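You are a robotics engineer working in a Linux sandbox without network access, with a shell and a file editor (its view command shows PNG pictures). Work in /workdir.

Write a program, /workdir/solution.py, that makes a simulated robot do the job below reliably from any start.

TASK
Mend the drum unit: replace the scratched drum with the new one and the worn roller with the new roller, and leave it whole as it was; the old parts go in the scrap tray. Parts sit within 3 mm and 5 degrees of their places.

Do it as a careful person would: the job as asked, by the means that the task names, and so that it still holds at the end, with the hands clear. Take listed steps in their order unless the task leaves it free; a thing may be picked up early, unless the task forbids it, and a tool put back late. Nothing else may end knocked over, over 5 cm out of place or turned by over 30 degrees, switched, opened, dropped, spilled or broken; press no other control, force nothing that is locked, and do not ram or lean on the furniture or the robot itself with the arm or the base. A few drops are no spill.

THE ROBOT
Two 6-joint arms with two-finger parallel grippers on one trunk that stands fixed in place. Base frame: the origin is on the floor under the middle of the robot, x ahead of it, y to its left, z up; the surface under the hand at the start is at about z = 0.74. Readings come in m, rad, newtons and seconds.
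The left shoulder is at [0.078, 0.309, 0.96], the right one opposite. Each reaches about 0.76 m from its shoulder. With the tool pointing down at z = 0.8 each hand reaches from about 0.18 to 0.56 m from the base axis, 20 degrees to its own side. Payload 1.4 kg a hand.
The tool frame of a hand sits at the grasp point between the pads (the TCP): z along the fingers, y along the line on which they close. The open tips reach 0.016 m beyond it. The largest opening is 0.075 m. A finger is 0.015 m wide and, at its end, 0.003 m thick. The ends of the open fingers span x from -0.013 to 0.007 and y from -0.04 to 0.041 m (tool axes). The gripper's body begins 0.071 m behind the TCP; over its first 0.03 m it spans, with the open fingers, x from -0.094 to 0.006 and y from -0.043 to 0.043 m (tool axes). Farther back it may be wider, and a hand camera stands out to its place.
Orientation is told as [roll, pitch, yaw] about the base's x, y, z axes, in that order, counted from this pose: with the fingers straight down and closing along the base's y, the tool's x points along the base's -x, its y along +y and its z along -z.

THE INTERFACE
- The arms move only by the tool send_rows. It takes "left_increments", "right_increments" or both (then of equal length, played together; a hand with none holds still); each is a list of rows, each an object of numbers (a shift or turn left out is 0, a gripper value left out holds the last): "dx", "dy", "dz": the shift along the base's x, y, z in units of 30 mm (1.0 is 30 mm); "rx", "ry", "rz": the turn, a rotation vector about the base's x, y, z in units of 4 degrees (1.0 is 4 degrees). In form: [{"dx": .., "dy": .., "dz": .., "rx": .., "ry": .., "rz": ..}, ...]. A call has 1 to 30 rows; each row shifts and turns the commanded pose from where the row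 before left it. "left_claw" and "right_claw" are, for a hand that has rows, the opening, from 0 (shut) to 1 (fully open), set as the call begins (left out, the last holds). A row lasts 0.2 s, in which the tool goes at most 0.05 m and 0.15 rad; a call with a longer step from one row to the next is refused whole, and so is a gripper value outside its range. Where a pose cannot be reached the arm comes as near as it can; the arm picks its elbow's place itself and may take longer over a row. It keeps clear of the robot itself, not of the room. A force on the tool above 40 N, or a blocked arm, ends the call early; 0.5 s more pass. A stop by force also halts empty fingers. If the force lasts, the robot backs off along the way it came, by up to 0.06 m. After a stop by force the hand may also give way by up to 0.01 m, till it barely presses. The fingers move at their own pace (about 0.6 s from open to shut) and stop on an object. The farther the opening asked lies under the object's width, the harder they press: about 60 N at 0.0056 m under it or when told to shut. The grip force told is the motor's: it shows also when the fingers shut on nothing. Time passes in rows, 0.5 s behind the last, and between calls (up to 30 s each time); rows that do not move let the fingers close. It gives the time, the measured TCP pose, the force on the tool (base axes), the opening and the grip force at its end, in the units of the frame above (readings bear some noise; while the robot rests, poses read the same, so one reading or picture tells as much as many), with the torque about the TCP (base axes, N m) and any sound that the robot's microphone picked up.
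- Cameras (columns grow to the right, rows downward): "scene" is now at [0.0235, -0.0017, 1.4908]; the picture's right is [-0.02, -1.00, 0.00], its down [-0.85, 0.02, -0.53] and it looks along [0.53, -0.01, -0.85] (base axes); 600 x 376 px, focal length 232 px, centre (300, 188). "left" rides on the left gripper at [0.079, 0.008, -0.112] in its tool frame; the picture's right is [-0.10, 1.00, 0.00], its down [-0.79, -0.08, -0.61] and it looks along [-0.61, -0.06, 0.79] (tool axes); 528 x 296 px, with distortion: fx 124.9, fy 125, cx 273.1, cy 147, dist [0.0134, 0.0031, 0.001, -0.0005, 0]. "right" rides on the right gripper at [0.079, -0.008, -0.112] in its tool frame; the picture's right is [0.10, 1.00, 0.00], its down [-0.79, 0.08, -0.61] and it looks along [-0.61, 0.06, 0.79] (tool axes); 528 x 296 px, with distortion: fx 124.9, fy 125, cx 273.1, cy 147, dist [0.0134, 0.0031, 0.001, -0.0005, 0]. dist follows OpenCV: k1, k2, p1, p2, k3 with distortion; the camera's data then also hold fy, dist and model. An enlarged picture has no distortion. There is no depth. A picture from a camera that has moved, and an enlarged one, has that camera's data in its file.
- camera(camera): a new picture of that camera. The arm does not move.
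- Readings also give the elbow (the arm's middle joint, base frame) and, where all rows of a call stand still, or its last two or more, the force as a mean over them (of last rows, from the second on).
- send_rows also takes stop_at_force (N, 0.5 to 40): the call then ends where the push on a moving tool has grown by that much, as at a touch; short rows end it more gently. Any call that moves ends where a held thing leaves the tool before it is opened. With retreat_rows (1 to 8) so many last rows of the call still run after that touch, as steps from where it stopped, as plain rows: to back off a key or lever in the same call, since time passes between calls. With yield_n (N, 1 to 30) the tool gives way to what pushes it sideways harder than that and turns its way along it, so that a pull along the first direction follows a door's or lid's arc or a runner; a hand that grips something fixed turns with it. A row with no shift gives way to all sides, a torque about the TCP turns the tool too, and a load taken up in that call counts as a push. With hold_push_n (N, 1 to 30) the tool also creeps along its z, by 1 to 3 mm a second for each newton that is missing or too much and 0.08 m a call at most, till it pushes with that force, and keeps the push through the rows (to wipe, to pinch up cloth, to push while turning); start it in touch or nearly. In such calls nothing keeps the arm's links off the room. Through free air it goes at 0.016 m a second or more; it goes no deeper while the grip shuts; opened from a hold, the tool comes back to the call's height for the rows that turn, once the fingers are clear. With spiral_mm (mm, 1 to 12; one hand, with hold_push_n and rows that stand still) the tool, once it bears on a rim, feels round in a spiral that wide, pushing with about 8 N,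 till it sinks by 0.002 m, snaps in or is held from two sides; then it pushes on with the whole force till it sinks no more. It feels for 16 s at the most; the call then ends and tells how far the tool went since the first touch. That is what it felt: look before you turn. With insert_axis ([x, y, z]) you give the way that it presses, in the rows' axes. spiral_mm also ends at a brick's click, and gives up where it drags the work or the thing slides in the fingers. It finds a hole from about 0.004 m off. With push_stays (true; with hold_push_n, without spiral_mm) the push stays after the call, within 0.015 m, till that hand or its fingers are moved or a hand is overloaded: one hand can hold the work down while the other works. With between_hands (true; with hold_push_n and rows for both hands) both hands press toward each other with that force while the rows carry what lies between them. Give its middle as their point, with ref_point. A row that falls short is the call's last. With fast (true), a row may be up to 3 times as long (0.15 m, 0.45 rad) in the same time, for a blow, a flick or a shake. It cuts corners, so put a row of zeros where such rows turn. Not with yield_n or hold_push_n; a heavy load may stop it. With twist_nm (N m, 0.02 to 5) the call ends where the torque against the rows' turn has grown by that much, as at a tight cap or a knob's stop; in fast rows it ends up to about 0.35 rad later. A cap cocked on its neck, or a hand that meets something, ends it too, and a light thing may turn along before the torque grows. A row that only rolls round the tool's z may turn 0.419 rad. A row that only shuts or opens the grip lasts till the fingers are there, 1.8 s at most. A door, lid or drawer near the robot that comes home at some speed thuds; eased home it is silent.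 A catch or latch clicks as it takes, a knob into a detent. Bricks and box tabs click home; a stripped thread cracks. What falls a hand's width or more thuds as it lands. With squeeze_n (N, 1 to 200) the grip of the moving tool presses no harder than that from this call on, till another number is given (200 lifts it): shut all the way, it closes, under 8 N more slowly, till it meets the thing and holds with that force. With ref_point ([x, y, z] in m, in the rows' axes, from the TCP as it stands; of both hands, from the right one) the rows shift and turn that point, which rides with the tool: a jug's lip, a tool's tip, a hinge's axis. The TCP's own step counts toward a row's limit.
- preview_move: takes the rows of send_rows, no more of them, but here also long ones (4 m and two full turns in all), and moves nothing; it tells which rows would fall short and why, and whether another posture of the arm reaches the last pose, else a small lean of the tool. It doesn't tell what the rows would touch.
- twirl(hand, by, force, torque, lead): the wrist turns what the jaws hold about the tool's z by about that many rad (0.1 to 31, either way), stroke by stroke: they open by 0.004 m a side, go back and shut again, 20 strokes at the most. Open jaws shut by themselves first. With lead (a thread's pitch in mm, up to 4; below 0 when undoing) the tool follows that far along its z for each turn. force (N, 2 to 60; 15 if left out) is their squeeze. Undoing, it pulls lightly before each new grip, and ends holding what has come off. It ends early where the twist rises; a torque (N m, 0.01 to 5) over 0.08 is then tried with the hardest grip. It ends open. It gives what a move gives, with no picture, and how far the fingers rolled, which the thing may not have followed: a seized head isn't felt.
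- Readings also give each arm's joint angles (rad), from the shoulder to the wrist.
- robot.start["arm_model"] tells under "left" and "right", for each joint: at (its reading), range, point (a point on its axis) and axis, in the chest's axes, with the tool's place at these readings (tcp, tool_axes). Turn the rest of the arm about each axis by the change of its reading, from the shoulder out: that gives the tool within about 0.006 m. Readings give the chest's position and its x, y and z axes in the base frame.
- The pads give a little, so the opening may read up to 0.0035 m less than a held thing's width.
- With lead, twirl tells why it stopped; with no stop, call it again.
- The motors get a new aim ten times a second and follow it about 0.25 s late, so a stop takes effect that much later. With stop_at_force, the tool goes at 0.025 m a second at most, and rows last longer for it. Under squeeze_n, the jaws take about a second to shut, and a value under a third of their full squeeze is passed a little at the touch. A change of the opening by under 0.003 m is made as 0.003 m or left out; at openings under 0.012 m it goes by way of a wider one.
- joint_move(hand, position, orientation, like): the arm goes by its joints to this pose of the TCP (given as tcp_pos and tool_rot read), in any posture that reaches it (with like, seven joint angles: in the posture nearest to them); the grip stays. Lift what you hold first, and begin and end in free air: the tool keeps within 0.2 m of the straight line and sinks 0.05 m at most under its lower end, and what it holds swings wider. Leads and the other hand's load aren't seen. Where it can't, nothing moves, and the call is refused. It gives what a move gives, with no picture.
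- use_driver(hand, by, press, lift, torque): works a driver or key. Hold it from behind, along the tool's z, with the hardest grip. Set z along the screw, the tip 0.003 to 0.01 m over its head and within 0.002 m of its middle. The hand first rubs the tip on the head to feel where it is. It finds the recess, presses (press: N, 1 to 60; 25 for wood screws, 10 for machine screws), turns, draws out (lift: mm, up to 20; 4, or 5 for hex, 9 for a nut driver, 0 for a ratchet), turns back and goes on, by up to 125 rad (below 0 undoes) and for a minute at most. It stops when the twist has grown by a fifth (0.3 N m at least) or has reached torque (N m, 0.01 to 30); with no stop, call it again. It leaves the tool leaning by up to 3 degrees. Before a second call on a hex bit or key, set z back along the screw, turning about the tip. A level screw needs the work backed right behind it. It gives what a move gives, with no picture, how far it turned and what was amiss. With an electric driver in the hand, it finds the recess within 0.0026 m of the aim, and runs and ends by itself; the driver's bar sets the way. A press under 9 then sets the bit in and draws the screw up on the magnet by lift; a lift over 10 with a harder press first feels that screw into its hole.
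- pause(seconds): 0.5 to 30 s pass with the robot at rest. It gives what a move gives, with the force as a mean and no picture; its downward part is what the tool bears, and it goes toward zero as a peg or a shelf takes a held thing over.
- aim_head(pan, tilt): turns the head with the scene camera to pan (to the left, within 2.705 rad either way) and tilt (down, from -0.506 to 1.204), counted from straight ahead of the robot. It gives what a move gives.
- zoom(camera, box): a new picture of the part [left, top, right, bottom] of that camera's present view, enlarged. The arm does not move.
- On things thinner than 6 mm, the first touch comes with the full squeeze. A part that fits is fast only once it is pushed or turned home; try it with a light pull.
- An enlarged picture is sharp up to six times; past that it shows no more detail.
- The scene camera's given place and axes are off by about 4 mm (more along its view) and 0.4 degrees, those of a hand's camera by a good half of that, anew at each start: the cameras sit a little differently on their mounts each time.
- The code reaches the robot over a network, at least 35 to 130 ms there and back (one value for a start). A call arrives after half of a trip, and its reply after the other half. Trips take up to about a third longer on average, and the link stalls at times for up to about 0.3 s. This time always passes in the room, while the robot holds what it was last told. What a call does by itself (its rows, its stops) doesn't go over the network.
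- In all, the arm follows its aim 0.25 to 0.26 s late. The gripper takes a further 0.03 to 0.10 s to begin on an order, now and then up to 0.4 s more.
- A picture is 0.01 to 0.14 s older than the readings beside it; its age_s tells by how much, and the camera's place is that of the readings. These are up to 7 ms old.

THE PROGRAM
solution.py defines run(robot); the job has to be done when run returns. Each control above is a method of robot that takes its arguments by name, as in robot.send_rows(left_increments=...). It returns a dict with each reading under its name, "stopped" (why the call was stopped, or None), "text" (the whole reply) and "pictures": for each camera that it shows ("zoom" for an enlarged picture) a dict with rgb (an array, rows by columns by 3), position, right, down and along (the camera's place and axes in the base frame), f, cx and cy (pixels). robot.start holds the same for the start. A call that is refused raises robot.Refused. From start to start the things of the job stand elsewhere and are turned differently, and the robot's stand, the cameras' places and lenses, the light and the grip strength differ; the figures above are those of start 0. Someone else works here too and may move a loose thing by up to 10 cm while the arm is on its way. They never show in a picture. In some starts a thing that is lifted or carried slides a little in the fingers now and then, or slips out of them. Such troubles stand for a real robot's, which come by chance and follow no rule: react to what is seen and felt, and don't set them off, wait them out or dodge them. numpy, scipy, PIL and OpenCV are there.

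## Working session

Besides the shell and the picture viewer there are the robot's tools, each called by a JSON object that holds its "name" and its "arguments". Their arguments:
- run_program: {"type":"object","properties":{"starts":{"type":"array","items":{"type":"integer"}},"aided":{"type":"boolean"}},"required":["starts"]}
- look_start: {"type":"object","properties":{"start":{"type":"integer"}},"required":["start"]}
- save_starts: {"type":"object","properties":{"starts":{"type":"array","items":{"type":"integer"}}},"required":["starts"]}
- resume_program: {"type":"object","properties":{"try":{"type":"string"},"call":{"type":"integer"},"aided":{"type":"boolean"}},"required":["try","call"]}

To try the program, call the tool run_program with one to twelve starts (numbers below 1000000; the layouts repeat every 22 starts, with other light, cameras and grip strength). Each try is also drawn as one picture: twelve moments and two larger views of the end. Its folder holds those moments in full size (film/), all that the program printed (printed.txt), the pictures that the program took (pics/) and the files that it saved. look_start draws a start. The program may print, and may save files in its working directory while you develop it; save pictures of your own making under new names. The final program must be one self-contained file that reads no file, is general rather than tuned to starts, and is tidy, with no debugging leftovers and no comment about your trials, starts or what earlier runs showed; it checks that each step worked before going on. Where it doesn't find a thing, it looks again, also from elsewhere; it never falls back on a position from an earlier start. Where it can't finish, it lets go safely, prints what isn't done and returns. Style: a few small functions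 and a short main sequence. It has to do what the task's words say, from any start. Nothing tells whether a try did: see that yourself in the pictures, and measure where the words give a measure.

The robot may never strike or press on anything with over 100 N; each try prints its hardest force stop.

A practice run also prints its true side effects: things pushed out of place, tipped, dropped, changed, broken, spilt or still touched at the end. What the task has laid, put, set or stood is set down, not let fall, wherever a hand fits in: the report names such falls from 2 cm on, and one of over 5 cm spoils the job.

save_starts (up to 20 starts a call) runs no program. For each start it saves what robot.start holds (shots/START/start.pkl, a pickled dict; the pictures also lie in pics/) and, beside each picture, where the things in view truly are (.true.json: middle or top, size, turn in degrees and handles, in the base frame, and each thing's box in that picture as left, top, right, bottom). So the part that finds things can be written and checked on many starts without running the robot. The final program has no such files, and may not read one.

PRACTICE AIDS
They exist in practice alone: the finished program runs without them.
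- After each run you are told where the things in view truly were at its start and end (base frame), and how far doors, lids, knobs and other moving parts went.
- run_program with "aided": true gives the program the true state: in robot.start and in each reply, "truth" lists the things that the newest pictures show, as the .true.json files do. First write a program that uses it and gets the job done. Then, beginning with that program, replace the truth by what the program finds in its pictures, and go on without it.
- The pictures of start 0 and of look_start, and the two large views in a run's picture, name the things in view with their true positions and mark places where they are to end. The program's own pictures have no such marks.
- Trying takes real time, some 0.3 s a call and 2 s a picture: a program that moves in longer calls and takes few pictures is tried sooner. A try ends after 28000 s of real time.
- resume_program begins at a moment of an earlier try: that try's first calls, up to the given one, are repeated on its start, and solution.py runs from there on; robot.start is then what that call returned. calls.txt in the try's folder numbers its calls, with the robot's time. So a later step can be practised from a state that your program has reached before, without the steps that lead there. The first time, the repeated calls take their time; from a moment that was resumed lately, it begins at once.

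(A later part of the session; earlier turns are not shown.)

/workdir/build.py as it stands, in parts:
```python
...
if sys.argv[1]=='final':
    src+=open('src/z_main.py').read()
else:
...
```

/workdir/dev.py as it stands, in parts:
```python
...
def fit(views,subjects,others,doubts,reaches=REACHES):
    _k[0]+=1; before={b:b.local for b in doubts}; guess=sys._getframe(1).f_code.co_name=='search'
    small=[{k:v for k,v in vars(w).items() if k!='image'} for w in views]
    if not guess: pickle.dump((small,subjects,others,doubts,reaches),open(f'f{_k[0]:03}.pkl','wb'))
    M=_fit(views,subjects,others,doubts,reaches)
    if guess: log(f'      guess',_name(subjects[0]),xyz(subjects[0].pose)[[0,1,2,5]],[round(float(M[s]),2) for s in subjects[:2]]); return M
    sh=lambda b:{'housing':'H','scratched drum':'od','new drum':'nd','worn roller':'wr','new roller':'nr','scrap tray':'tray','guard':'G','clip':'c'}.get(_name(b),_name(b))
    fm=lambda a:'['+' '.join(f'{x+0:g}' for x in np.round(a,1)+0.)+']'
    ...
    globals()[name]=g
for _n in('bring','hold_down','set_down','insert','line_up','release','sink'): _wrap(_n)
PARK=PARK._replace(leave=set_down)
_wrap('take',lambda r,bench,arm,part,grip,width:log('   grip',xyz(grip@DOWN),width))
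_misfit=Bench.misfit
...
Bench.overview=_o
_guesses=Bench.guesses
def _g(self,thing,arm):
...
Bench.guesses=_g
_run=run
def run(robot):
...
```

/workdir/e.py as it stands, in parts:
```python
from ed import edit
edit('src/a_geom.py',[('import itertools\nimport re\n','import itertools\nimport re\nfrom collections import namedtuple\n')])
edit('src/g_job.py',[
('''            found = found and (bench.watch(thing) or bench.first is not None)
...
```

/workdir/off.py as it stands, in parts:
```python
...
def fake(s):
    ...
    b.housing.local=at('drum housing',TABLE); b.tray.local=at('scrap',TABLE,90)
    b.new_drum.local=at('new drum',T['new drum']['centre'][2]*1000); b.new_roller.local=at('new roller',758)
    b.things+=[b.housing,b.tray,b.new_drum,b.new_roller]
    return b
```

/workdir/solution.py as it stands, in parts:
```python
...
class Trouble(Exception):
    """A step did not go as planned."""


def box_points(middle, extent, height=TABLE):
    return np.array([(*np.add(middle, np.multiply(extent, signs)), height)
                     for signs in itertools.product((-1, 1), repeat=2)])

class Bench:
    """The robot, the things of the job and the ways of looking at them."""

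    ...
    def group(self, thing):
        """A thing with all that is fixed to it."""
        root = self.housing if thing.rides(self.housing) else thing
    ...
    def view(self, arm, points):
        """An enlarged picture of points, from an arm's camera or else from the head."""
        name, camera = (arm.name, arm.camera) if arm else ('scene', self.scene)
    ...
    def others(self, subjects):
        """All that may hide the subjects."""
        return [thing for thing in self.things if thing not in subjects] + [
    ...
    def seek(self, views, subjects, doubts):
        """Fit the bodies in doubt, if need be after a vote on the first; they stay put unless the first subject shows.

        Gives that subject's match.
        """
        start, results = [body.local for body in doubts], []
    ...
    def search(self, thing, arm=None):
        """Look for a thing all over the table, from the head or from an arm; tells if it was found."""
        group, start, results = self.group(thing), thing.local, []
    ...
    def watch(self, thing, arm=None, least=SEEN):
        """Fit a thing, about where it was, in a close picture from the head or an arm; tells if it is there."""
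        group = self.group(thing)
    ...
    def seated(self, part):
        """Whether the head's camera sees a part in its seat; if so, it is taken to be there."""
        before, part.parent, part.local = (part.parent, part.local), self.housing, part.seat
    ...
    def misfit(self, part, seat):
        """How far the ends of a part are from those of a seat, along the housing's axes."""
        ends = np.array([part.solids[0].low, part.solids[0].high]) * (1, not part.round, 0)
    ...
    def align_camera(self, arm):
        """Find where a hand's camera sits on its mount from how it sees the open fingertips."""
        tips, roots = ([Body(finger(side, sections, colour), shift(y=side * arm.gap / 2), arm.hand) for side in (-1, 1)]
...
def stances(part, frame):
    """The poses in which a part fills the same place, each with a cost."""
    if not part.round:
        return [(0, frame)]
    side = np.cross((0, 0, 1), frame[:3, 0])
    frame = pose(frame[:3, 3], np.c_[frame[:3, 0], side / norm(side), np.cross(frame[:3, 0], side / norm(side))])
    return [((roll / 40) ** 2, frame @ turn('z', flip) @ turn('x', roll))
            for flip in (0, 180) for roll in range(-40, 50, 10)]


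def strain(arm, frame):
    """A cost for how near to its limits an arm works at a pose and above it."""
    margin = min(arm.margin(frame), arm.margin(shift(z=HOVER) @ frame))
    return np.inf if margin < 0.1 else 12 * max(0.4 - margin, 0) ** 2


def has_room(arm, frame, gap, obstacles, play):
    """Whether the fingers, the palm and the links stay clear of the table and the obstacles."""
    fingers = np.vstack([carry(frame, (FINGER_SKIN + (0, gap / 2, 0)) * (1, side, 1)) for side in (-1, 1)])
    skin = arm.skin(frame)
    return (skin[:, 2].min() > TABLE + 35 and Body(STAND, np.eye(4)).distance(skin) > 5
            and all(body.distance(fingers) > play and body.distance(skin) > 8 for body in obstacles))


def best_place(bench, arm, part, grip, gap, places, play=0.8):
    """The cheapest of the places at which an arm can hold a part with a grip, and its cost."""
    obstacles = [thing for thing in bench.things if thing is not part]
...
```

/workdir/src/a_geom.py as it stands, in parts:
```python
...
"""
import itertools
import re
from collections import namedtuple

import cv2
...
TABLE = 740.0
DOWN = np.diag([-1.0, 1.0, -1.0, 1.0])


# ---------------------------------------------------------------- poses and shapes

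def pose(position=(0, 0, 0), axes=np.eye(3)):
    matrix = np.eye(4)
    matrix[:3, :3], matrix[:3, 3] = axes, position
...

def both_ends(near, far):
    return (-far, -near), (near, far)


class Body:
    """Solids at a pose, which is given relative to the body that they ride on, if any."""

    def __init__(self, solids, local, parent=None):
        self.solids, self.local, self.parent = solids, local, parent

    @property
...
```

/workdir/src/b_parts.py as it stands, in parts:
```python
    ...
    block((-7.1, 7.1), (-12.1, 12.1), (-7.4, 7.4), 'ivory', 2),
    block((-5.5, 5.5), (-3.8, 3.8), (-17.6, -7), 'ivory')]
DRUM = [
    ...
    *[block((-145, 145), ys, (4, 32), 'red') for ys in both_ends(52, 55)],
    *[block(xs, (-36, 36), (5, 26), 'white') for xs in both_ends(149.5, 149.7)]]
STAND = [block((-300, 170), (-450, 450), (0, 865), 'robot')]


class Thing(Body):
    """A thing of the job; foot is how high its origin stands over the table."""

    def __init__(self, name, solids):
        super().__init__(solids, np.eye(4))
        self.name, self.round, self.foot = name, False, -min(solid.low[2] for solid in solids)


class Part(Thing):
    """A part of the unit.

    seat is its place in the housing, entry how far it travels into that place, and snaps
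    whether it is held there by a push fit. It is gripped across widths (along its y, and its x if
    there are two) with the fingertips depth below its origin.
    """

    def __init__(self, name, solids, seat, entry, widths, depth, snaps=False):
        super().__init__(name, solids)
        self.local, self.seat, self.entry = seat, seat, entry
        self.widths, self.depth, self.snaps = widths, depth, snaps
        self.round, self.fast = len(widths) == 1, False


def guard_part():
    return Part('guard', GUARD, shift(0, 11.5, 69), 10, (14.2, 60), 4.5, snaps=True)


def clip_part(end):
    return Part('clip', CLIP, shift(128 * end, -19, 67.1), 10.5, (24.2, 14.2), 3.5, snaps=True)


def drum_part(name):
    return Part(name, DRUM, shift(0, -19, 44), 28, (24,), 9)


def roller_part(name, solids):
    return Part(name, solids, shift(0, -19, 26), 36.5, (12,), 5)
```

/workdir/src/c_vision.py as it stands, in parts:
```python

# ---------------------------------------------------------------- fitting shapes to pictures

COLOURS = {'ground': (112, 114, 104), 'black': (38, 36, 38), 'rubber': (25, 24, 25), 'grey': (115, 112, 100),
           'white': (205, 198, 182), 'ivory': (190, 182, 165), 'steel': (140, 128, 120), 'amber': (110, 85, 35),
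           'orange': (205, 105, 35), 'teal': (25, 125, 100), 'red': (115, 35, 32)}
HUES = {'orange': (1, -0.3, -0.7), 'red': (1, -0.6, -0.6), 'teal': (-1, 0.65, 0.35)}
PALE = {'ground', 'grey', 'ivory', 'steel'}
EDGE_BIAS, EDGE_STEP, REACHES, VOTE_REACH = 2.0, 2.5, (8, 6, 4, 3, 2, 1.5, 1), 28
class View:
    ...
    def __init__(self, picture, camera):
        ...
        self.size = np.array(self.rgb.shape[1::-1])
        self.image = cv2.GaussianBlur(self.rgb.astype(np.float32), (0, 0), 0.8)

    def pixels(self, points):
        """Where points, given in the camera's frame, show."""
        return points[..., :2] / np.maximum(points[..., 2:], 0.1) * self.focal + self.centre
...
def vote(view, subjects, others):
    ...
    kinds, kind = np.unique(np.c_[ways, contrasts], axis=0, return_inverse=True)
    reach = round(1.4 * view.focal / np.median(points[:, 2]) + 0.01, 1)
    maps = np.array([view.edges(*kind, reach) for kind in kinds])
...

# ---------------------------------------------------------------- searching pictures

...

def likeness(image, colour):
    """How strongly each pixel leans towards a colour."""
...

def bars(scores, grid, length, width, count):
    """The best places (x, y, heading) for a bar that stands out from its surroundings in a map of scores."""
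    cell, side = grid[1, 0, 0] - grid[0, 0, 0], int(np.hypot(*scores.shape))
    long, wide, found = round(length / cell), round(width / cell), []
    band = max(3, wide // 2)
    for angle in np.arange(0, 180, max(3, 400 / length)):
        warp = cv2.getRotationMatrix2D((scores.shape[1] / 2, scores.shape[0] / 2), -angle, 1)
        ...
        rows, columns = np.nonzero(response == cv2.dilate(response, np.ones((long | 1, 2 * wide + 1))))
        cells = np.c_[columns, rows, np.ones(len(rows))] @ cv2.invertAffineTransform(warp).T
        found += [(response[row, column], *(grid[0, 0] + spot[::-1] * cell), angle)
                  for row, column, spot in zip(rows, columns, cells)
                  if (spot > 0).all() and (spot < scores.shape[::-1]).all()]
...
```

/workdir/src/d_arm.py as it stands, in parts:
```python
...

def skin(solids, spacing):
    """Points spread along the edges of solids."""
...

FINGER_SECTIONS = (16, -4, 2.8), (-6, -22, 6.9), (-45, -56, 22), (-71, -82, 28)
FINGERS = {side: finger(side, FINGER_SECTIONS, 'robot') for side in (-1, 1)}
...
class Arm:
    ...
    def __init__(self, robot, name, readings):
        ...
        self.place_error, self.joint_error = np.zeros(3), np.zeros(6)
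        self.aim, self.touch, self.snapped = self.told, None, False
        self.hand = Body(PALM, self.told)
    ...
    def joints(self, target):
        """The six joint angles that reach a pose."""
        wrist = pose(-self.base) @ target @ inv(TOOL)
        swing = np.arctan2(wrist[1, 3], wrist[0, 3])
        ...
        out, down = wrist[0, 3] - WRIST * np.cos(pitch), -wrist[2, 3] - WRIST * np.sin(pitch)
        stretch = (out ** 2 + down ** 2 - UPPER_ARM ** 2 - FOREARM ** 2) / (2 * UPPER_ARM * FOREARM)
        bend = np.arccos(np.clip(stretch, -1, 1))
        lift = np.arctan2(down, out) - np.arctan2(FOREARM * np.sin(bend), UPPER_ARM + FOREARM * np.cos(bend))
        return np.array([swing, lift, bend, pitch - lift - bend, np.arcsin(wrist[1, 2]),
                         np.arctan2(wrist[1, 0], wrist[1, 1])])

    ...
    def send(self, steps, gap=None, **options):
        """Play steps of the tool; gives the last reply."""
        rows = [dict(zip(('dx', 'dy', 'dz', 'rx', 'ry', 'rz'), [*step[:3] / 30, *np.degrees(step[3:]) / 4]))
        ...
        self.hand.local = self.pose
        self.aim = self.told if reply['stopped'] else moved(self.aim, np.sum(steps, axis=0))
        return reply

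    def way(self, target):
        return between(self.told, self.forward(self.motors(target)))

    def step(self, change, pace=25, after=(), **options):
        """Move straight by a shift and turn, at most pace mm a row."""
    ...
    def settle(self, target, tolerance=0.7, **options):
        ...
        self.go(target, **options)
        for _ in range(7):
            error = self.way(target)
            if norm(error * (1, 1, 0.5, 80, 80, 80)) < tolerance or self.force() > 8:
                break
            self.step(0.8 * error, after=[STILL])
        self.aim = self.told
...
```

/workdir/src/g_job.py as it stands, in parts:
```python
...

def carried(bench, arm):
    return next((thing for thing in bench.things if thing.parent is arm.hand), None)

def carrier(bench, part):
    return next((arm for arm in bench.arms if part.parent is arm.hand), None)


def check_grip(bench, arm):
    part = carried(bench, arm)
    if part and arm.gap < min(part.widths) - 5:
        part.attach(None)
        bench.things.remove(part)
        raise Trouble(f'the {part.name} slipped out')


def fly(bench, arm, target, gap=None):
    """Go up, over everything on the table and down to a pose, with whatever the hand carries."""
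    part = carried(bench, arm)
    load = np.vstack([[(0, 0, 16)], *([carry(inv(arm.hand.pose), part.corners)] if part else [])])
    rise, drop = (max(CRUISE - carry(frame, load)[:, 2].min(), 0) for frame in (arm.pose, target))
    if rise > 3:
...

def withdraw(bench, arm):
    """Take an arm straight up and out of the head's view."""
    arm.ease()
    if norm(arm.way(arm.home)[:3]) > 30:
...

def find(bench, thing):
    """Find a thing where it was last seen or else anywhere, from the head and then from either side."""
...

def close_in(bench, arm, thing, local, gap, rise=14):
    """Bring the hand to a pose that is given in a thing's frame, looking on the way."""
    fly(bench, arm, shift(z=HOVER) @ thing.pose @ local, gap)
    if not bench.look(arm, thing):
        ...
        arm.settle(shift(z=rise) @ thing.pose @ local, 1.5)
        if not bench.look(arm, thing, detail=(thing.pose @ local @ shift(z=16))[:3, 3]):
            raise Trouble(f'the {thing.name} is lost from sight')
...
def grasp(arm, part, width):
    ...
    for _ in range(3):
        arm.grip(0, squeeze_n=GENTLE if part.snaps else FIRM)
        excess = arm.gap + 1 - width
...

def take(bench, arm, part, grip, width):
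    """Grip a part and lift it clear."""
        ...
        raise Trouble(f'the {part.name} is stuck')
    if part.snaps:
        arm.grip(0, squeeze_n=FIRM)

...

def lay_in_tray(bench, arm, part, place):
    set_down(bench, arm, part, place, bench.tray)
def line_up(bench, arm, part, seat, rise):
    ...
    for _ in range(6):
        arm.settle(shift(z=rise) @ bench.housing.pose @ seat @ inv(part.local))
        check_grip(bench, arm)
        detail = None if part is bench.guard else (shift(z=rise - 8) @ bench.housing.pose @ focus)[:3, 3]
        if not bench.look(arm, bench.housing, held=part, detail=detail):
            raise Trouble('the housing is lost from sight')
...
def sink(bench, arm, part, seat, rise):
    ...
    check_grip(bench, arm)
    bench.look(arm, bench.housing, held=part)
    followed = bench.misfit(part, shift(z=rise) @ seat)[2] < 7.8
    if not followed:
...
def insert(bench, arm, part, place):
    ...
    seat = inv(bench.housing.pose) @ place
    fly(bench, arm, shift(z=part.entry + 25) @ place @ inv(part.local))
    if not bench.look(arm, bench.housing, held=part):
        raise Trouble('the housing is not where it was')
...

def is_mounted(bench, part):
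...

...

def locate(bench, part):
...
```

```bash
cd /workdir; python3 - <<'E'
from ed import edit
edit('src/a_geom.py',[
("import itertools\nimport re\nfrom collections import namedtuple\n","import functools\nimport itertools\nimport re\nfrom collections import Counter, namedtuple\n"),
("""DOWN = np.diag([-1.0, 1.0, -1.0, 1.0])
""","""DOWN = np.diag([-1.0, 1.0, -1.0, 1.0])
AREA_MIDDLE, AREA_EXTENT = (490, 50), (330, 500)


class Trouble(Exception):
    \"\"\"A step did not go as planned.\"\"\"
"""),
("""def both_ends(near, far):
    return (-far, -near), (near, far)
""","""def both_ends(near, far):
    return (-far, -near), (near, far)


def skin(solids, spacing):
    \"\"\"Points spread along the edges of solids, one to a cell.\"\"\"
    points = np.vstack([np.linspace(start, end, int(norm(end - start) / spacing) + 2)
                        for solid in solids for start, end in solid.ends])
    return points[np.unique(np.round(points / 2), axis=0, return_index=True)[1]]
"""),
])
edit('src/b_parts.py',[
("(-17.6, -7), 'ivory')]","(-17.6, -7), 'bone')]"),
("""    *[block(xs, (-36, 36), (5, 26), 'white') for xs in both_ends(149.5, 149.7)]]
STAND = [block((-300, 170), (-450, 450), (0, 865), 'robot')]
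""","""    block((-149.7, -149.5), (-36, 36), (5, 26), 'white')]
STAND = Body([block((-300, 170), (-450, 450), (0, 865), 'robot')], np.eye(4))
"""),
(("class Thing(Body):",None),'''class Thing(Body):
    """A thing of the job.

    rests are the poses in which it can lie on a plane, the proper one first. known tells whether
    its pose is known, and askew whether it was last seen lying on other things.
    """

    def __init__(self, name, solids, turns=()):
        super().__init__(solids, shift(*AREA_MIDDLE, TABLE))
        self.name, self.skin, self.rests = name, skin(solids, 10), []
        self.round = self.known = self.askew = False
        for axes in (np.eye(4), *turns):
            low, high = carry(axes, self.skin).min(0), carry(axes, self.skin).max(0)
            self.rests.append(shift(*-(low + high)[:2] / 2, -low[2]) @ axes)

    def height(self, frame=None):
        """How far the lowest point is over the table."""
        return carry(self.pose if frame is None else frame, self.skin)[:, 2].min() - TABLE

    def gap_to(self, others):
        return min((other.distance(carry(self.pose, self.skin)) for other in others), default=np.inf)


Site = namedtuple('Site', 'frame width depth')


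class Part(Thing):
    """A part of the unit.

    seat is its place in the housing and entry how far it travels into that place. At each of its sites
    it can be gripped across the site's y, with the fingertips depth beyond the site. Rods lie loose in
    their seats; the other parts snap in, and fast tells whether they have.
    """

    def __init__(self, name, solids, seat, entry, sites, turns=()):
        super().__init__(name, solids, turns)
        self.seat, self.entry, self.sites = seat, entry, sites
        self.round, self.fast = not turns, False

    def lose(self):
        """Forget the pose but for the place on the table under it."""
        self.local, self.parent = shift(z=-self.height()) @ self.pose, None
        self.known = self.fast = False


def guard_part():
    tabs = [Site(shift(x, 11.5, -28) @ turn('z', 90), 19, 3) for x in (-80, 80)]
    return Part('guard', GUARD, shift(0, 11.5, 69), 10, [Site(np.eye(4), 14.2, 4.5), Site(turn('z', 90), 60, 4.5), *tabs],
                [turn('x', angle) for angle in (90, 161.6, -90)])


def clip_part(end):
    return Part('clip', CLIP, shift(128 * end, -19, 67.1), 10.5, [Site(np.eye(4), 24.2, 3.5), Site(turn('z', 90), 14.2, 3.5)],
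                [turn('y', 90), *(turn('x', angle) for angle in (51, 90, 180))])


def drum_part(name):
    """Rods are gripped off the middle, so that the hand's camera sees their nearer end."""
    return Part(name, DRUM, shift(0, -19, 44), 28, [Site(shift(-38), 24, 9)])


def roller_part(name, solids):
    return Part(name, solids, shift(0, -19, 26), 36.5, [Site(shift(-38), 12, 5)])
'''),
])
edit('src/c_vision.py',[
("'ivory': (190, 182, 165), 'steel'","'ivory': (190, 182, 165), 'bone': (190, 182, 165),\n           'steel'"),
("'amber': (110, 85, 35),\n           'orange': (205, 105, 35), 'teal'","'amber': (110, 85, 35), 'orange': (205, 105, 35),\n           'teal'"),
("'ivory', 'steel'}","'ivory', 'bone', 'steel'}"),
("""(0, 0), 0.8)

""","""(0, 0), 0.8)
        self.edges = functools.cache(self.edges)

"""),
("round(1.4 * view.focal / np.median(points[:, 2]) + 0.01, 1)","round(7 * view.focal / np.median(points[:, 2]) + 0.5) / 5"),
(("# ---------------------------------------------------------------- searching pictures","def likeness"),'''def evidence(view, subjects, others):
    """By how much the outline of the subjects that lies on edges of a view outweighs the rest of it."""
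    points, normals, contrasts, _ = outline(view, subjects, others)
    if not len(points):
        return 0
    scale = view.focal / np.median(points[:, 2])
    offset, strength = find_edges(view, view.pixels(points), normals, contrasts, max(round(1.2 * scale), 3))
    return (np.tanh((strength / 4) ** 2) * np.exp(-0.5 * (offset / max(1.5, 0.6 * scale)) ** 2) - 0.4).sum()


# ---------------------------------------------------------------- searching pictures

CELL = 2
GRID = np.stack(np.meshgrid(*(np.arange(-size, size, CELL) + middle for middle, size in zip(AREA_MIDDLE, AREA_EXTENT)),
                            indexing='ij'), -1).astype(float)


def cells(points):
    """The indices of points in a map of the work area."""
    found = np.clip(np.round((points[..., :2] - GRID[0, 0]) / CELL), 0, np.subtract(GRID.shape[:2], 1))
    return tuple(np.moveaxis(found.astype(int), -1, 0))


def top_view(view, image, height):
    """An image in a view's pixels as a map of a level plane over the work area."""
    return view.sample(view.pixels(carry(inv(view.camera.pose) @ shift(z=height), GRID @ np.eye(2, 3))), image)


class Ground:
    """Maps of the table from an overview: how bright it is, where plain, and how far from the nearest thing or edge."""

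    def __init__(self, view, right_end):
        self.view, image = view, top_view(view, view.image, TABLE)
        shade, window = np.log(cv2.GaussianBlur(image, (0, 0), 1.2) + 15), np.ones((5, 5))
        rough = (cv2.dilate(shade, window) - cv2.erode(shade, window)).max(-1) > 0.13
        self.brightness = image.mean(-1) / np.percentile(image.mean(-1), 75)
        self.plain = (self.brightness > 0.5) & (np.ptp(shade, axis=-1) < 0.5)
        free = np.pad(~rough & self.plain & (GRID > (215, right_end)).all(-1), 1).astype(np.uint8)
        self.room = CELL * cv2.distanceTransform(free, cv2.DIST_L2, 5)[1:-1, 1:-1]

    def change(self, view):
        """How much each pixel of a later overview differs."""
        return abs(np.log((view.image + 15) / (self.view.image + 15))).max(-1)


'''),
("def bars(scores, grid, length, width, count):","def bars(scores, length, width, count):"),
("""    cell, side = grid[1, 0, 0] - grid[0, 0, 0], int(np.hypot(*scores.shape))
    long, wide, found = round(length / cell), round(width / cell), []
    band = max(3, wide // 2)
""","""    long, wide, found = round(length / CELL), round(width / CELL), []
    side, band = int(np.hypot(*scores.shape)), max(3, wide // 2)
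"""),
("        cells = np.c_[columns","        spots = np.c_[columns"),
("*(grid[0, 0] + spot[::-1] * cell)","*(GRID[0, 0] + spot[::-1] * CELL)"),
("zip(rows, columns, cells)","zip(rows, columns, spots)"),
])
edit('src/d_arm.py',[
(("def skin(solids, spacing):","FINGER_SECTIONS ="),""),
("self.aim, self.touch, self.snapped = self.told, None, False","self.aim, self.touch, self.load, self.snapped = self.told, None, None, False"),
(("        wrist = pose(-self.base) @ target @ inv(TOOL)","        stretch = (out"),'''        x, y, z = target[:3, 3] - target[:3, :3] @ TOOL[:3, 3] - self.base
        swing = np.arctan2(y, x)
        ahead, aside = np.array([[x, y], [-y, x]]) / np.hypot(x, y) @ target[:2, :3]
        pitch = np.arctan2(-target[2, 2], ahead[2])
        out, down = np.hypot(x, y) - 20 - WRIST * np.cos(pitch), -z - WRIST * np.sin(pitch)
'''),
("np.arccos(np.clip(stretch, -1, 1))","np.arccos(max(min(stretch, 1), -1))"),
("""np.arcsin(wrist[1, 2]),
                         np.arctan2(wrist[1, 0], wrist[1, 1])])""","""np.arcsin(aside[2]), np.arctan2(*aside[:2])])"""),
('''"""Play steps of the tool; gives the last reply."""''','''"""Play steps of the tool and note what came of them; gives the last reply."""'''),
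("""np.sum(steps, axis=0))
        return reply
""","""np.sum(steps, axis=0))
        if self.load and self.gap < 5:
            part, self.load = self.load, None
            part.lose()
            raise Trouble(f'the {part.name} slipped out')
        return reply
"""),
("""        for _ in range(7):
            error = self.way(target)
            if norm(error * (1, 1, 0.5, 80, 80, 80)) < tolerance or self.force() > 8:
                break
""","""        for nudge in range(7):
            error = self.way(target)
            if norm(error * (1, 1, 0.5, 80, 80, 80)) < tolerance or self.force() > 8:
                break
            if norm(error[:3]) > (15 if nudge else 30):
                raise Trouble('the arm was held up')
"""),
])
E
cat > src/e_bench.py <<'E'


# ---------------------------------------------------------------- knowing where things are

HAND_WINDOW = np.array([[-1.3, -1.18], [1.3, 0.28]])
SLIDES, LEVEL, FALLEN = (8, 8, 0, 0, 0, 6), (8, 8, 6, 0, 0, 6), (8, 8, 6, 10, 10, 6)
STANDS, RESTS, HELD = (8, 8, 1, 1, 1, 6), (8, 8, 8, 0, 0.5, 4), (3, 3, 3, 2, 2, 2)
HAND_BY_UNIT, HAND_BY_PART = (6, 6, 6, 3, 3, 3), (2, 2, 3, 0.5, 0.5, 0.5)
SEEN, SURE = 0.45, 0.72

Sighting = namedtuple('Sighting', 'evidence match pose askew')


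def box_points(middle, extent, height=TABLE):
    return np.array([(*np.add(middle, np.multiply(extent, signs)), height)
                     for signs in itertools.product((-1, 1), repeat=2)])


class Bench:
    """The robot, the things of the job and the ways of looking at them."""

    def __init__(self, robot):
        self.robot, self.lenses = robot, robot.start['pictures']
        readings = dict(robot.start)
        self.arms = [Arm(robot, name, readings) for name in ('left', 'right')]
        self.scene, self.scene_doubt, self.grounds, self.tried = None, (0, 0, 6, 0.2, 0.2, 0.2), [], Counter()
        self.housing, self.tray = Thing('housing', HOUSING), Thing('scrap tray', TRAY)
        self.guard, self.clips = guard_part(), [clip_part(-1), clip_part(1)]
        self.old_drum, self.new_drum = drum_part('scratched drum'), drum_part('new drum')
        self.worn_roller = roller_part('worn roller', WORN_ROLLER)
        self.new_roller = roller_part('new roller', NEW_ROLLER)
        self.parts = [self.guard, *self.clips, self.old_drum, self.worn_roller, self.new_drum, self.new_roller]
        for part in self.parts[:-2]:
            part.parent, part.local, part.known = self.housing, part.seat, True

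    def besides(self, *things):
        """The other things whose poses are known."""
        return [other for other in (self.housing, self.tray, *self.parts) if other.known and other not in things]

    def group(self, thing):
        """A thing with all that is fixed to it."""
        root = self.housing if thing.rides(self.housing) else thing
        return [root, *(other for other in self.besides(root) if other.rides(root))]

    def others(self, subjects):
        """All that may hide the subjects."""
        return self.besides(*subjects) + [body for arm in self.arms for body in arm.bodies()]

    def view(self, arm, points):
        """An enlarged picture of points, from an arm's camera or else from the head."""
        name, camera = (arm.name, arm.camera) if arm else ('scene', self.scene)
        lens = self.lenses[name]
        centre, size = np.array([lens['cx'], lens['cy']]), np.array(lens['rgb'].shape[1::-1])
        local = carry(inv(camera.pose), points)
        rays = local[:, :2] / np.maximum(local[:, 2:], 1)
        pixels = np.clip((np.clip(rays, *HAND_WINDOW) if arm else rays) * lens['f'] + centre, 0, size)
        span = np.clip((np.ptp(pixels, axis=0) / size).max(), 1 / 6, 1) * size
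        corner = np.clip((pixels.max(0) + pixels.min(0) - span) / 2, 0, size - span)
        box = [round(edge) for edge in (*corner, *(corner + span))]
        return View(self.robot.zoom(camera=name, box=box)['pictures']['zoom'], camera)

    def overview(self, arm=None):
        return self.view(arm, box_points(AREA_MIDDLE, AREA_EXTENT))

    def view_of(self, arm, bodies, border):
        corners = np.vstack([body.corners for body in bodies])
        return self.view(arm, np.vstack([corners + way * border for way in (*np.eye(3)[:2], *-np.eye(3)[:2])]))

    def map_ground(self):
        """Take a new overview of the table; the first one is kept too."""
        self.grounds = [Ground(self.overview(), self.tray.corners[:, 1].min()), *self.grounds[-1:]]

    def seek(self, views, subjects, doubts):
        """Fit the bodies in doubt, if need be after a vote on the first; they stay put unless the first subject shows.

        Gives that subject's match.
        """
        start, results = [body.local for body in doubts], []
        group, mover = self.group(subjects[0]), next(iter(doubts))
        for voting, reaches in ((False, REACHES), (True, REACHES[2:]), (True, REACHES)):
            if voting:
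                motion = vote(views[0], group, self.others(group))
                mover.local = (motion if mover is group[0] else inv(motion)) @ mover.local
            match = fit(views, subjects, self.others(subjects), doubts, reaches)[subjects[0]]
            results.append((match, [body.local for body in doubts]))
            for body, local in zip(doubts, start):
                body.local = local
            if match > SURE:
                break
        match, fitted = max(results, key=lambda result: result[0])
        for body, local in zip(doubts, fitted if match > SEEN else start):
            body.local = local
        return match

    def look(self, arm, thing, detail=None):
        """Fit how the hand stands to a thing and how its load sits in it; tells if the thing is there."""
        group = self.group(thing)
        root, subjects = group[0], group + [arm.load] * bool(arm.load)
        views = [self.view_of(arm, group, 20)]
        if root in (self.housing, self.tray):
            views.append(self.view_of(None, subjects, 20))
            self.seek(views[1:], group, {root: SLIDES})
            doubts = {arm.hand: HAND_BY_UNIT, root: SLIDES}
        else:
            doubts = {root: FALLEN if root.askew else RESTS if root.round else STANDS, arm.hand: HAND_BY_PART}
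        if detail is not None and (root is self.housing or root.round):
            views.append(self.view(arm, box_points(detail[:2], (25, 25), detail[2])))
        if arm.load:
            doubts[arm.load] = HELD
        match = self.seek(views, subjects, doubts)
        arm.learn()
        return match > SEEN

    def inspect(self, arm):
        """Fit how an arm's load sits in its hand."""
        part, before = arm.load, arm.load.local
        if fit([self.view_of(arm, [part], 15)], [part], self.others([part]), {part: HELD}, REACHES[1:])[part] < SEEN:
            part.local = before

    def watch(self, thing, arm=None, least=SEEN):
        """Fit a thing, about where it was, in a close picture from the head or an arm; tells if it is there."""
        group = self.group(thing)
        doubts = {thing: RESTS if thing.round else LEVEL if arm else SLIDES, self.scene: self.scene_doubt}
        return self.seek([self.view_of(arm, group, 25)], group, doubts) > least

    def spot(self, thing):
        """Where on the table the head sees a thing, and the heading of its length."""
        eye, middle = self.scene.pose[:3, 3], thing.corners.mean(0)
        return *(middle + (middle - eye) * thing.height() / (eye - middle)[2])[:2], heading(thing.pose)

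    def spots(self, thing, arm):
        """Spots at which a thing may lie: where it was, where the table has changed and where its colour shows."""
        marker, view = self.guard if self.guard.rides(thing) else thing, self.overview(arm)
        solid = marker.solids[0]
        length, width, _ = solid.high - solid.low
        height = carry(thing.rests[0] @ inv(thing.pose) @ marker.pose, solid.corners)[:, 2].mean() + 6 * thing.round
        changes = [] if arm or solid.colour in HUES else [ground.change(view) for ground in self.grounds]
        taken = view.cover(self.others([self.housing, self.tray, *self.group(thing)]) if changes else self.twins(thing))
        taken[[0, -1]] = taken[:, [0, -1]] = True
        found = [self.spot(thing)] * bool(self.grounds)
        for scores in (*changes, likeness(view.image, solid.colour)):
            found += bars(top_view(view, np.where(taken, np.median(scores), scores), TABLE + height), length, width, 4)
        return found

    def twins(self, thing):
        """The things that a thing may be mistaken for."""
        return [other for other in self.besides(thing) if other.solids is thing.solids or other.round and thing.round]

    def guesses(self, thing, spot, heights):
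        """Poses in which a thing may lie at a spot, at these heights over the table."""
        small, eye = thing in self.clips, self.scene.pose[:3, 3]
        turns = range(0, 360, 20) if small else (0,) if thing.round else (0, 180)
        for height, extra, rest in itertools.product(heights, turns, thing.rests):
            place = shift(*(spot[:2] + (eye[:2] - spot[:2]) * height / (eye[2] - TABLE)), TABLE + height)
            tilts = (-12, -6, 0, 6, 12) if height and not small else (0,)
            rolls = (-30, 0, 30) if height and thing is self.guard else (0,)
            for tilt, roll in itertools.product(tilts, rolls):
                yield place @ turn('z', spot[2] + extra) @ turn('y', tilt) @ turn('x', roll) @ rest

    def sight(self, view, thing, guess):
        """What a view tells of a thing near a guessed pose. One that lies free on the table counts as likelier."""
        group, start, askew = self.group(thing), thing.local, abs(thing.height(guess)) > 1
        thing.local, others = guess, self.others(group)
        thing.local = vote(view, group, others) @ guess
        doubt = (*FALLEN[:3], 0, *FALLEN[4:]) if askew and thing.round else FALLEN if askew else LEVEL
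        match = fit([view], group, others, {thing: doubt}, REACHES[2:])[thing]
        own = view.cover([thing])
        weight = evidence(view, group, others) * ((own & ~view.cover(self.twins(thing))).sum() > 0.3 * own.sum())
        fitted, height = thing.local, thing.height()
        thing.local = shift(z=-height) @ fitted
        if thing in self.parts and (askew or height > 9 or thing.gap_to(self.besides(thing)) == 0):
            thing.local, weight = shift(z=max(-height, 0)) @ fitted, weight * (0.85 - abs(height) / 1000)
        sighting, thing.local = Sighting(weight, match, thing.local, askew), start
        return sighting

    def best_sighting(self, thing, arm, spot, heights):
        guesses = list(self.guesses(thing, spot, heights))
        group = self.group(thing)
        view = self.view_of(arm, [Body(body.solids, guess @ inv(thing.pose) @ body.pose)
                                  for guess in (guesses[0], guesses[-1]) for body in group], 35)
        return max((self.sight(view, thing, guess) for guess in guesses), key=lambda sighting: sighting.evidence), view

    def search(self, thing, arm=None):
        """Look for a thing all over the table, from the head or from an arm; tells if it was found."""
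        heights = (0, *range(4, 70, 12)) if self.grounds and thing in self.parts else (0,)
        start, sightings = thing.local, []
        for spot in self.spots(thing, arm):
            sightings.append(self.best_sighting(thing, arm, spot, heights)[0])
            sightings.sort(key=lambda sighting: -sighting.evidence)
            if sightings[0].match > SURE and sightings[0].evidence > 10:
                break
        for weight, _, thing.local, thing.askew in sightings[:2]:
            if weight > 5 and self.watch(thing, arm, SEEN + 0.1):
                thing.known = True
                return True
        thing.local = start
        return False

    def lies(self, part):
        """Whether the head's camera sees a loose part where and how it was left."""
        if not part.known or part.parent or not self.watch(part):
            return False
        if part.round:
            return True
        best, view = self.best_sighting(part, None, self.spot(part), (0,))
        return 1.25 * evidence(view, [part], self.others([part])) > best.evidence

    def seated(self, part):
        """Whether the head's camera sees a part in its seat; if so, it is taken to be there."""
        if any(other.parent is self.housing and (other.seat == part.seat).all() for other in self.twins(part)):
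            return False
        before, part.parent, part.local = (part.parent, part.local), self.housing, part.seat
        view = self.view_of(None, [part], 15)
        match = fit([view], [part], self.others([part]), {part: (1, 1, 1, 1, 1, 1)}, REACHES[2:])[part]
        there = match > 0.4 and self.misfit(part, part.seat).max() < 2.5
        part.parent, part.local = (self.housing, part.seat) if there else before
        part.known |= there
        return there

    def misfit(self, part, seat):
        """How far the ends of a part are from those of a seat, along the housing's axes."""
        ends = np.array([part.solids[0].low, part.solids[0].high]) * (1, not part.round, 0)
        return abs(carry(inv(self.housing.pose) @ part.pose, ends) - carry(seat, ends)).max(0)

    def align_camera(self, arm):
        """Find where a hand's camera sits on its mount from how it sees the open fingertips."""
        tips, roots = ([Body(finger(side, sections, colour), shift(y=side * arm.gap / 2), arm.hand) for side in (-1, 1)]
                       for sections, colour in ((FINGER_SECTIONS[:2], 'black'), (FINGER_SECTIONS[1:], 'robot')))
        before = arm.camera.local
        matches = fit([self.view_of(arm, tips, 8)], tips, roots, {arm.camera: (3, 3, 5, 0, 0, 0)})
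        if min(matches.values()) < 0.45:
            arm.camera.local = before
            return False
        return True
E
cat > src/f_plan.py <<'E'


# ---------------------------------------------------------------- choosing hands and grips

HOVER = 55
HOLD_FORCE, PULL_FORCE, PUSH_FORCE, UNIT_WEIGHT = 28, 9, 29, 5.5
EASY_LEANS, STEEP_LEANS = (-13, 43), (-53, 58)

Grip = namedtuple('Grip', 'frame width')
Place = namedtuple('Place', 'cost pose leans tilts', defaults=(STEEP_LEANS, (0,)))


def tip_pose(lean, depth):
    """The tool leaning towards x, with the fingertips' lowest corner depth under the origin."""
    corner = max(7.3 * np.sin(np.radians(lean)), -4 * np.sin(np.radians(lean)))
    return turn('y', -lean) @ DOWN @ shift(-1.5, 0, (depth - 0.8 * corner) / np.cos(np.radians(lean)) - 16)


def finger_skin(frame, gap):
    return np.vstack([carry(frame, (FINGER_SKIN + (0, gap / 2, 0)) * (1, side, 1)) for side in (-1, 1)])


@functools.cache
def grips(part):
    """Ways to hold a part: the tool's pose in the part's frame and the width between the pads."""
    found, body = [], Body(part.solids, np.eye(4))
    flips, leans = ((0,), range(-10, 45, 5)) if part.round else ((0, 180), range(-180, 180, 5))
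    for site, flip, lean in itertools.product(part.sites, flips, leans):
        slant = (lean + 45) % 90 - 45
        frame = site.frame @ turn('z', flip) @ turn('y', slant - lean) @ tip_pose(slant, site.depth)
        if body.distance(finger_skin(frame, site.width + 12)) > 0.8 and body.distance(carry(frame, PALM_SKIN)) > 5:
            found.append(Grip(frame, site.width))
    return found


def stances(part, place, grip):
    """The poses in which a part fills a place or, once let go, sinks into it, each with a cost."""
    frame = place.pose
    if part.round:
        side = np.cross((0, 0, 1), frame[:3, 0])
        frame = pose(frame[:3, 3], np.c_[frame[:3, 0], side / norm(side), np.cross(frame[:3, 0], side / norm(side))])
        return [((roll / 40) ** 2, frame @ turn('z', flip) @ turn('x', roll))
                for flip in (0, 180) for roll in range(-40, 50, 10)]
    tilted = [moved(frame, np.r_[0, 0, 0, np.radians(tilt) * (frame @ grip.frame)[:3, 1]]) for tilt in place.tilts[1:]]
    return [(0, frame), *((0.6, shift(z=-part.height(stance)) @ stance) for stance in tilted)]


def strain(arm, frame):
    """A cost for how near to its limits an arm works at a pose and above it."""
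    margin = min(arm.margin(frame), arm.margin(shift(z=HOVER) @ frame))
    return np.inf if margin < 0.1 else 12 * max(0.4 - margin, 0) ** 2


def has_room(bench, arm, frame, gap, obstacles, play):
    """Whether the fingers, the palm and the links stay clear of the table and of what lies on it."""
    fingers, points = finger_skin(frame, gap), arm.skin(frame)
    low = points[points[:, 2] < TABLE + 35]
    return ((low[:, 2] > TABLE + 15).all() and (not len(low) or bench.grounds[0].plain[cells(low)].all())
            and fingers[:, 2].min() > TABLE - 2 + play and STAND.distance(points) > 5
            and all(body.distance(fingers) > play and body.distance(points) > 8 for body in obstacles))


def best_place(bench, arm, part, grip, places, play=0.8):
    """The cheapest of the places at which an arm can hold a part with a grip: the cost and the part's pose."""
    options = []
    for place in places:
        lean = np.degrees(np.arctan2(*-(place.pose @ grip.frame)[2, ::2]))
        for cost, stance in stances(part, place, grip) if part.round or abs(lean) < 70 else ():
            frame = stance @ grip.frame
            lean = np.degrees(np.arctan2(*-frame[2, ::2]))
            if place.leans[0] < lean < place.leans[1] and abs(frame[2, 1]) < 0.7:
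                cost += place.cost + ((lean - 8) / 50) ** 2 + (lean < EASY_LEANS[0]) + strain(arm, frame)
                options += [(cost, stance)] * bool(cost < np.inf)
    for cost, stance in sorted(options, key=lambda option: option[0])[:16]:
        if has_room(bench, arm, stance @ grip.frame, grip.width + 12, bench.besides(part), play):
            return cost, stance
    return np.inf, None


def kind(arm, grip):
    """What similar grips have in common."""
    return arm, *grip.frame[:3, 1].round()


def plans(bench, part, places):
    """Ways to take a part so that it can go to one of the places, best first: arm, grip and the part's stance."""
    found = []
    for arm, grip in itertools.product(bench.arms, grips(part)):
        taking, stance = best_place(bench, arm, part, grip, [Place(0, part.pose)])
        leaving, _ = best_place(bench, arm, part, grip, places if taking < np.inf else [])
        if leaving < np.inf:
            narrow = grip.width < 15 and not part.round
            found.append((taking + leaving + 0.4 * narrow + bench.tried[kind(arm, grip)], (arm, grip, stance)))
    return [plan for _, plan in sorted(found, key=lambda option: option[0])]


def holds(part):
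    """Ways to press on the hopper so that the housing stays down while a part is pulled: cost and tool pose."""
    for x, y in itertools.product((-117, -55, -25, 0, 25, 55, 117), (20, 33.5)):
        load = (HOLD_FORCE * np.array([x, y]) - PULL_FORCE * part.seat[:2, 3]) / (HOLD_FORCE + UNIT_WEIGHT - PULL_FORCE)
        tipping = (abs(load) / (139, 39)).max()
        if tipping < 1:
            for tilt, towards, spin in itertools.product((0, 12, 24, 36), range(0, 360, 45), range(0, 360, 45)):
                if tilt or not towards:
                    axes = turn('z', towards) @ turn('y', -tilt) @ turn('z', spin) @ DOWN
                    lowest = carry(axes, list(itertools.product((-4, 7.3), (-2.8, 2.8), [16])))
                    tip = lowest[lowest[:, 2] < lowest[:, 2].min() + 1].mean(0)
                    yield tipping ** 4 + (tilt / 40) ** 2, shift(x, y, 34.5) @ pose(-tip) @ axes


def usable_holds(bench, holder, part):
    """The holds that an arm has room for, best first, each with points on the arm as it holds and as it leaves."""
    options = [(cost + strain(holder, bench.housing.pose @ hold), hold) for cost, hold in holds(part)]
    found = []
    for cost, hold in sorted(options, key=lambda option: option[0]):
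        there = shift(z=5) @ bench.housing.pose @ hold
        if cost < np.inf and has_room(bench, holder, there, 0, bench.besides(), play=3.5):
            found.append((hold, *(np.vstack([holder.skin(frame), carry(frame, FINGER_SKIN)])
                                  for frame in (there, shift(z=HOVER) @ there))))
    return found


def plan_with_hold(bench, part, options):
    """The first plan for pulling a part at which the other arm can hold the housing down, as far off as may be."""
    usable = {arm: usable_holds(bench, arm, part) for arm in bench.arms}
    for clearance, (puller, grip, stance) in itertools.product((46, 34, 22), options[:24]):
        holder = next(arm for arm in bench.arms if arm is not puller)
        low, high = (puller.bodies(shift(z=rise) @ stance @ grip.frame) for rise in (10, HOVER + 15))
        for hold, holding, leaving in usable[holder]:
            if all(body.distance(points) > clearance
                   for bodies, points in ((low, holding), (high, holding), (low, leaving)) for body in bodies):
                return (puller, grip, stance), (holder, hold)
    return None, None


def table_places(bench, part, rest, count):
    """Free places on the table for a part to lie in a rest. Clips show best on dark ground."""
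    ground, seat, found = bench.grounds[0], bench.housing.pose @ part.seat, []
    spots = GRID[::5, ::5][ground.room[::5, ::5] > 6]
    x, y = spots.T
    costs = (np.hypot(x - seat[0, 3], y - seat[1, 3]) / 500 + np.maximum(x - 480, 290 - x).clip(0) / 100
             + 2.5 * ground.brightness[cells(spots)] * (part in bench.clips))
    for turned in range(-180, 180, 15):
        rim = np.unique(np.round(carry(turn('z', heading(seat) + turned) @ rest, part.skin)[:, :2] / 4), axis=0) * 4
        room = ground.room[cells(spots[:, None] + rim)].min(1)
        found.append(np.c_[costs + (45 - room).clip(0) / 25 + abs(turned) / 200, spots, 0 * x + turned][room > 6])
    found, places = np.vstack(found), []
    while len(found) and len(places) < count:
        cost, *best = found[found[:, 0].argmin()]
        frame = shift(*best[:2], TABLE) @ turn('z', heading(seat) + best[2]) @ rest
        places.append(Place(cost, frame, STEEP_LEANS, (0, -8, 8)))
        found = found[norm((found[:, 1:] - best) * (1, 1, 1.7), axis=1) > 45]
    return places


def parking_places(bench, part):
    return table_places(bench, part, part.rests[0], 60)


def stopovers(bench, part, places):
    """Places on the table, in any rest, from which a hand can take a part to one of the places."""
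    onward = [(best_place(bench, arm, part, grip, places)[0], arm, grip)
              for arm, grip in itertools.product(bench.arms, grips(part))]
    onward, found = sorted((way for way in onward if way[0] < np.inf), key=lambda way: way[0]), []
    for place in (place for rest in part.rests for place in table_places(bench, part, rest, 120)):
        costs = (cost + best_place(bench, arm, part, grip, [Place(0, place.pose)])[0] for cost, arm, grip in onward)
        cost = next((cost for cost in costs if cost < np.inf), None)
        if cost is not None:
            found.append(place._replace(cost=place.cost + cost))
    return found


def tray_places(bench, part):
    """Lanes along the scrap tray that are free for a rod."""
    lanes = [bench.tray.pose @ shift(0, y, 4) @ part.rests[0] for y in (-30, -20, 0, 20, 30)]
    gaps = [min([30] + [thing.distance(carry(lane, part.skin)) for thing in bench.besides(part, bench.tray)])
            for lane in lanes]
    return [Place(cost + (30 - gap) / 30, lane) for lane, gap, cost in zip(lanes, gaps, (0.1, 0, 0.6, 0, 0.1)) if gap > 3]


def seat_places(bench, part):
    turns = (0, 180) if part in bench.clips else (0,)
    return [Place(angle / 900, bench.housing.pose @ part.seat @ turn('z', angle), EASY_LEANS) for angle in turns]


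def vantage(bench, x, y):
    """A free arm and a pose from which its camera looks down on a place."""
    options = []
    for arm, yaw, lean in itertools.product(bench.arms, range(-120, 121, 30), (0, 15, 30, 45)):
        frame = shift(x, y, TABLE) @ turn('z', yaw) @ turn('y', -lean) @ DOWN @ shift(-15, 0, -150 - lean / 2)
        if not arm.load and STAND.distance(arm.skin(frame)) > 10 and arm.margin(frame) > 0.1:
            cost = 12 * max(0.4 - arm.margin(frame), 0) ** 2 + (lean / 40) ** 2 + abs(yaw) / 400
            options.append((cost + bench.tried[arm, yaw], arm, yaw, frame))
    if not options:
        raise Trouble('no hand can look there')
    _, arm, yaw, frame = min(options, key=lambda option: option[0])
    bench.tried[arm, yaw] += 1
    return arm, frame
E
python3 - <<'E'
from ed import edit
edit('src/g_job.py',[
(("def carried(bench, arm):","def withdraw"),'''def carrier(bench, part):
    return next((arm for arm in bench.arms if arm.load is part), None)


def fly(arm, target, gap=None):
    """Go up, over everything on the table and down to a pose, with whatever the hand carries."""
    load = np.vstack([(0, 0, 16), PALM_SKIN, *([carry(arm.load.local, arm.load.skin)] if arm.load else [])])
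    rise, drop = (max(CRUISE - carry(frame, load)[:, 2].min(), 0) for frame in (arm.pose, target))
    if rise > 3:
        arm.step([0, 0, rise])
    arm.travel(shift(z=drop) @ target, load, gap=gap)
    if norm(arm.way(shift(z=drop) @ target)[:3]) > 30:
        raise Trouble('the arm was held up')
    arm.settle(target, 4)


'''),
("def withdraw(bench, arm):","def withdraw(arm):"),
(("def find(bench, thing):","def close_in"),'''def look_round(bench, thing):
    """Look for a thing with the hands' cameras: where it should be, then to either side. Tells if it was found."""
    x, y = thing.pose[:2, 3]
    for aside in (0, 150, -150):
        arm, frame = vantage(bench, np.clip(x, 280, 640), np.clip(y + aside, -400, 500))
        fly(arm, frame, 75)
        if bench.housing.known:
            bench.look(arm, bench.housing)
        found = bench.search(thing, arm)
        withdraw(arm)
        if found:
            bench.watch(thing)
            return True
    return False


def find(bench, thing):
    """Find a thing where it was last seen or else anywhere."""
    if not (thing.known and bench.watch(thing) or bench.search(thing) or look_round(bench, thing)):
        raise Missing(f'the {thing.name} is not to be seen')


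def locate(bench, part):
    """Find a part where it was left, in its seat or anywhere; one that has strayed is also seen from close by."""
    if not (bench.lies(part) or bench.seated(part)):
        part.lose()
        if not bench.search(part) | look_round(bench, part):
            raise Missing(f'the {part.name} is not to be seen')


'''),
("fly(bench, arm, shift(z=HOVER)","fly(arm, shift(z=HOVER)"),
("bench.look(arm, thing, detail=(thing","bench.look(arm, thing, (thing"),
("GENTLE if part.snaps else FIRM","FIRM if part.round else GENTLE"),
(("def take(bench","def lay_in_tray"),'''def take(bench, arm, part, grip):
    """Grip a part and lift it clear."""
    close_in(bench, arm, part, grip.frame, grip.width + 12)
    grasp(arm, part, grip.width)
    parent, local = part.parent, part.local
    lift = part.entry + 14 if parent else 20
    part.attach(arm.hand)
    arm.load, part.fast, part.askew = part, False, False
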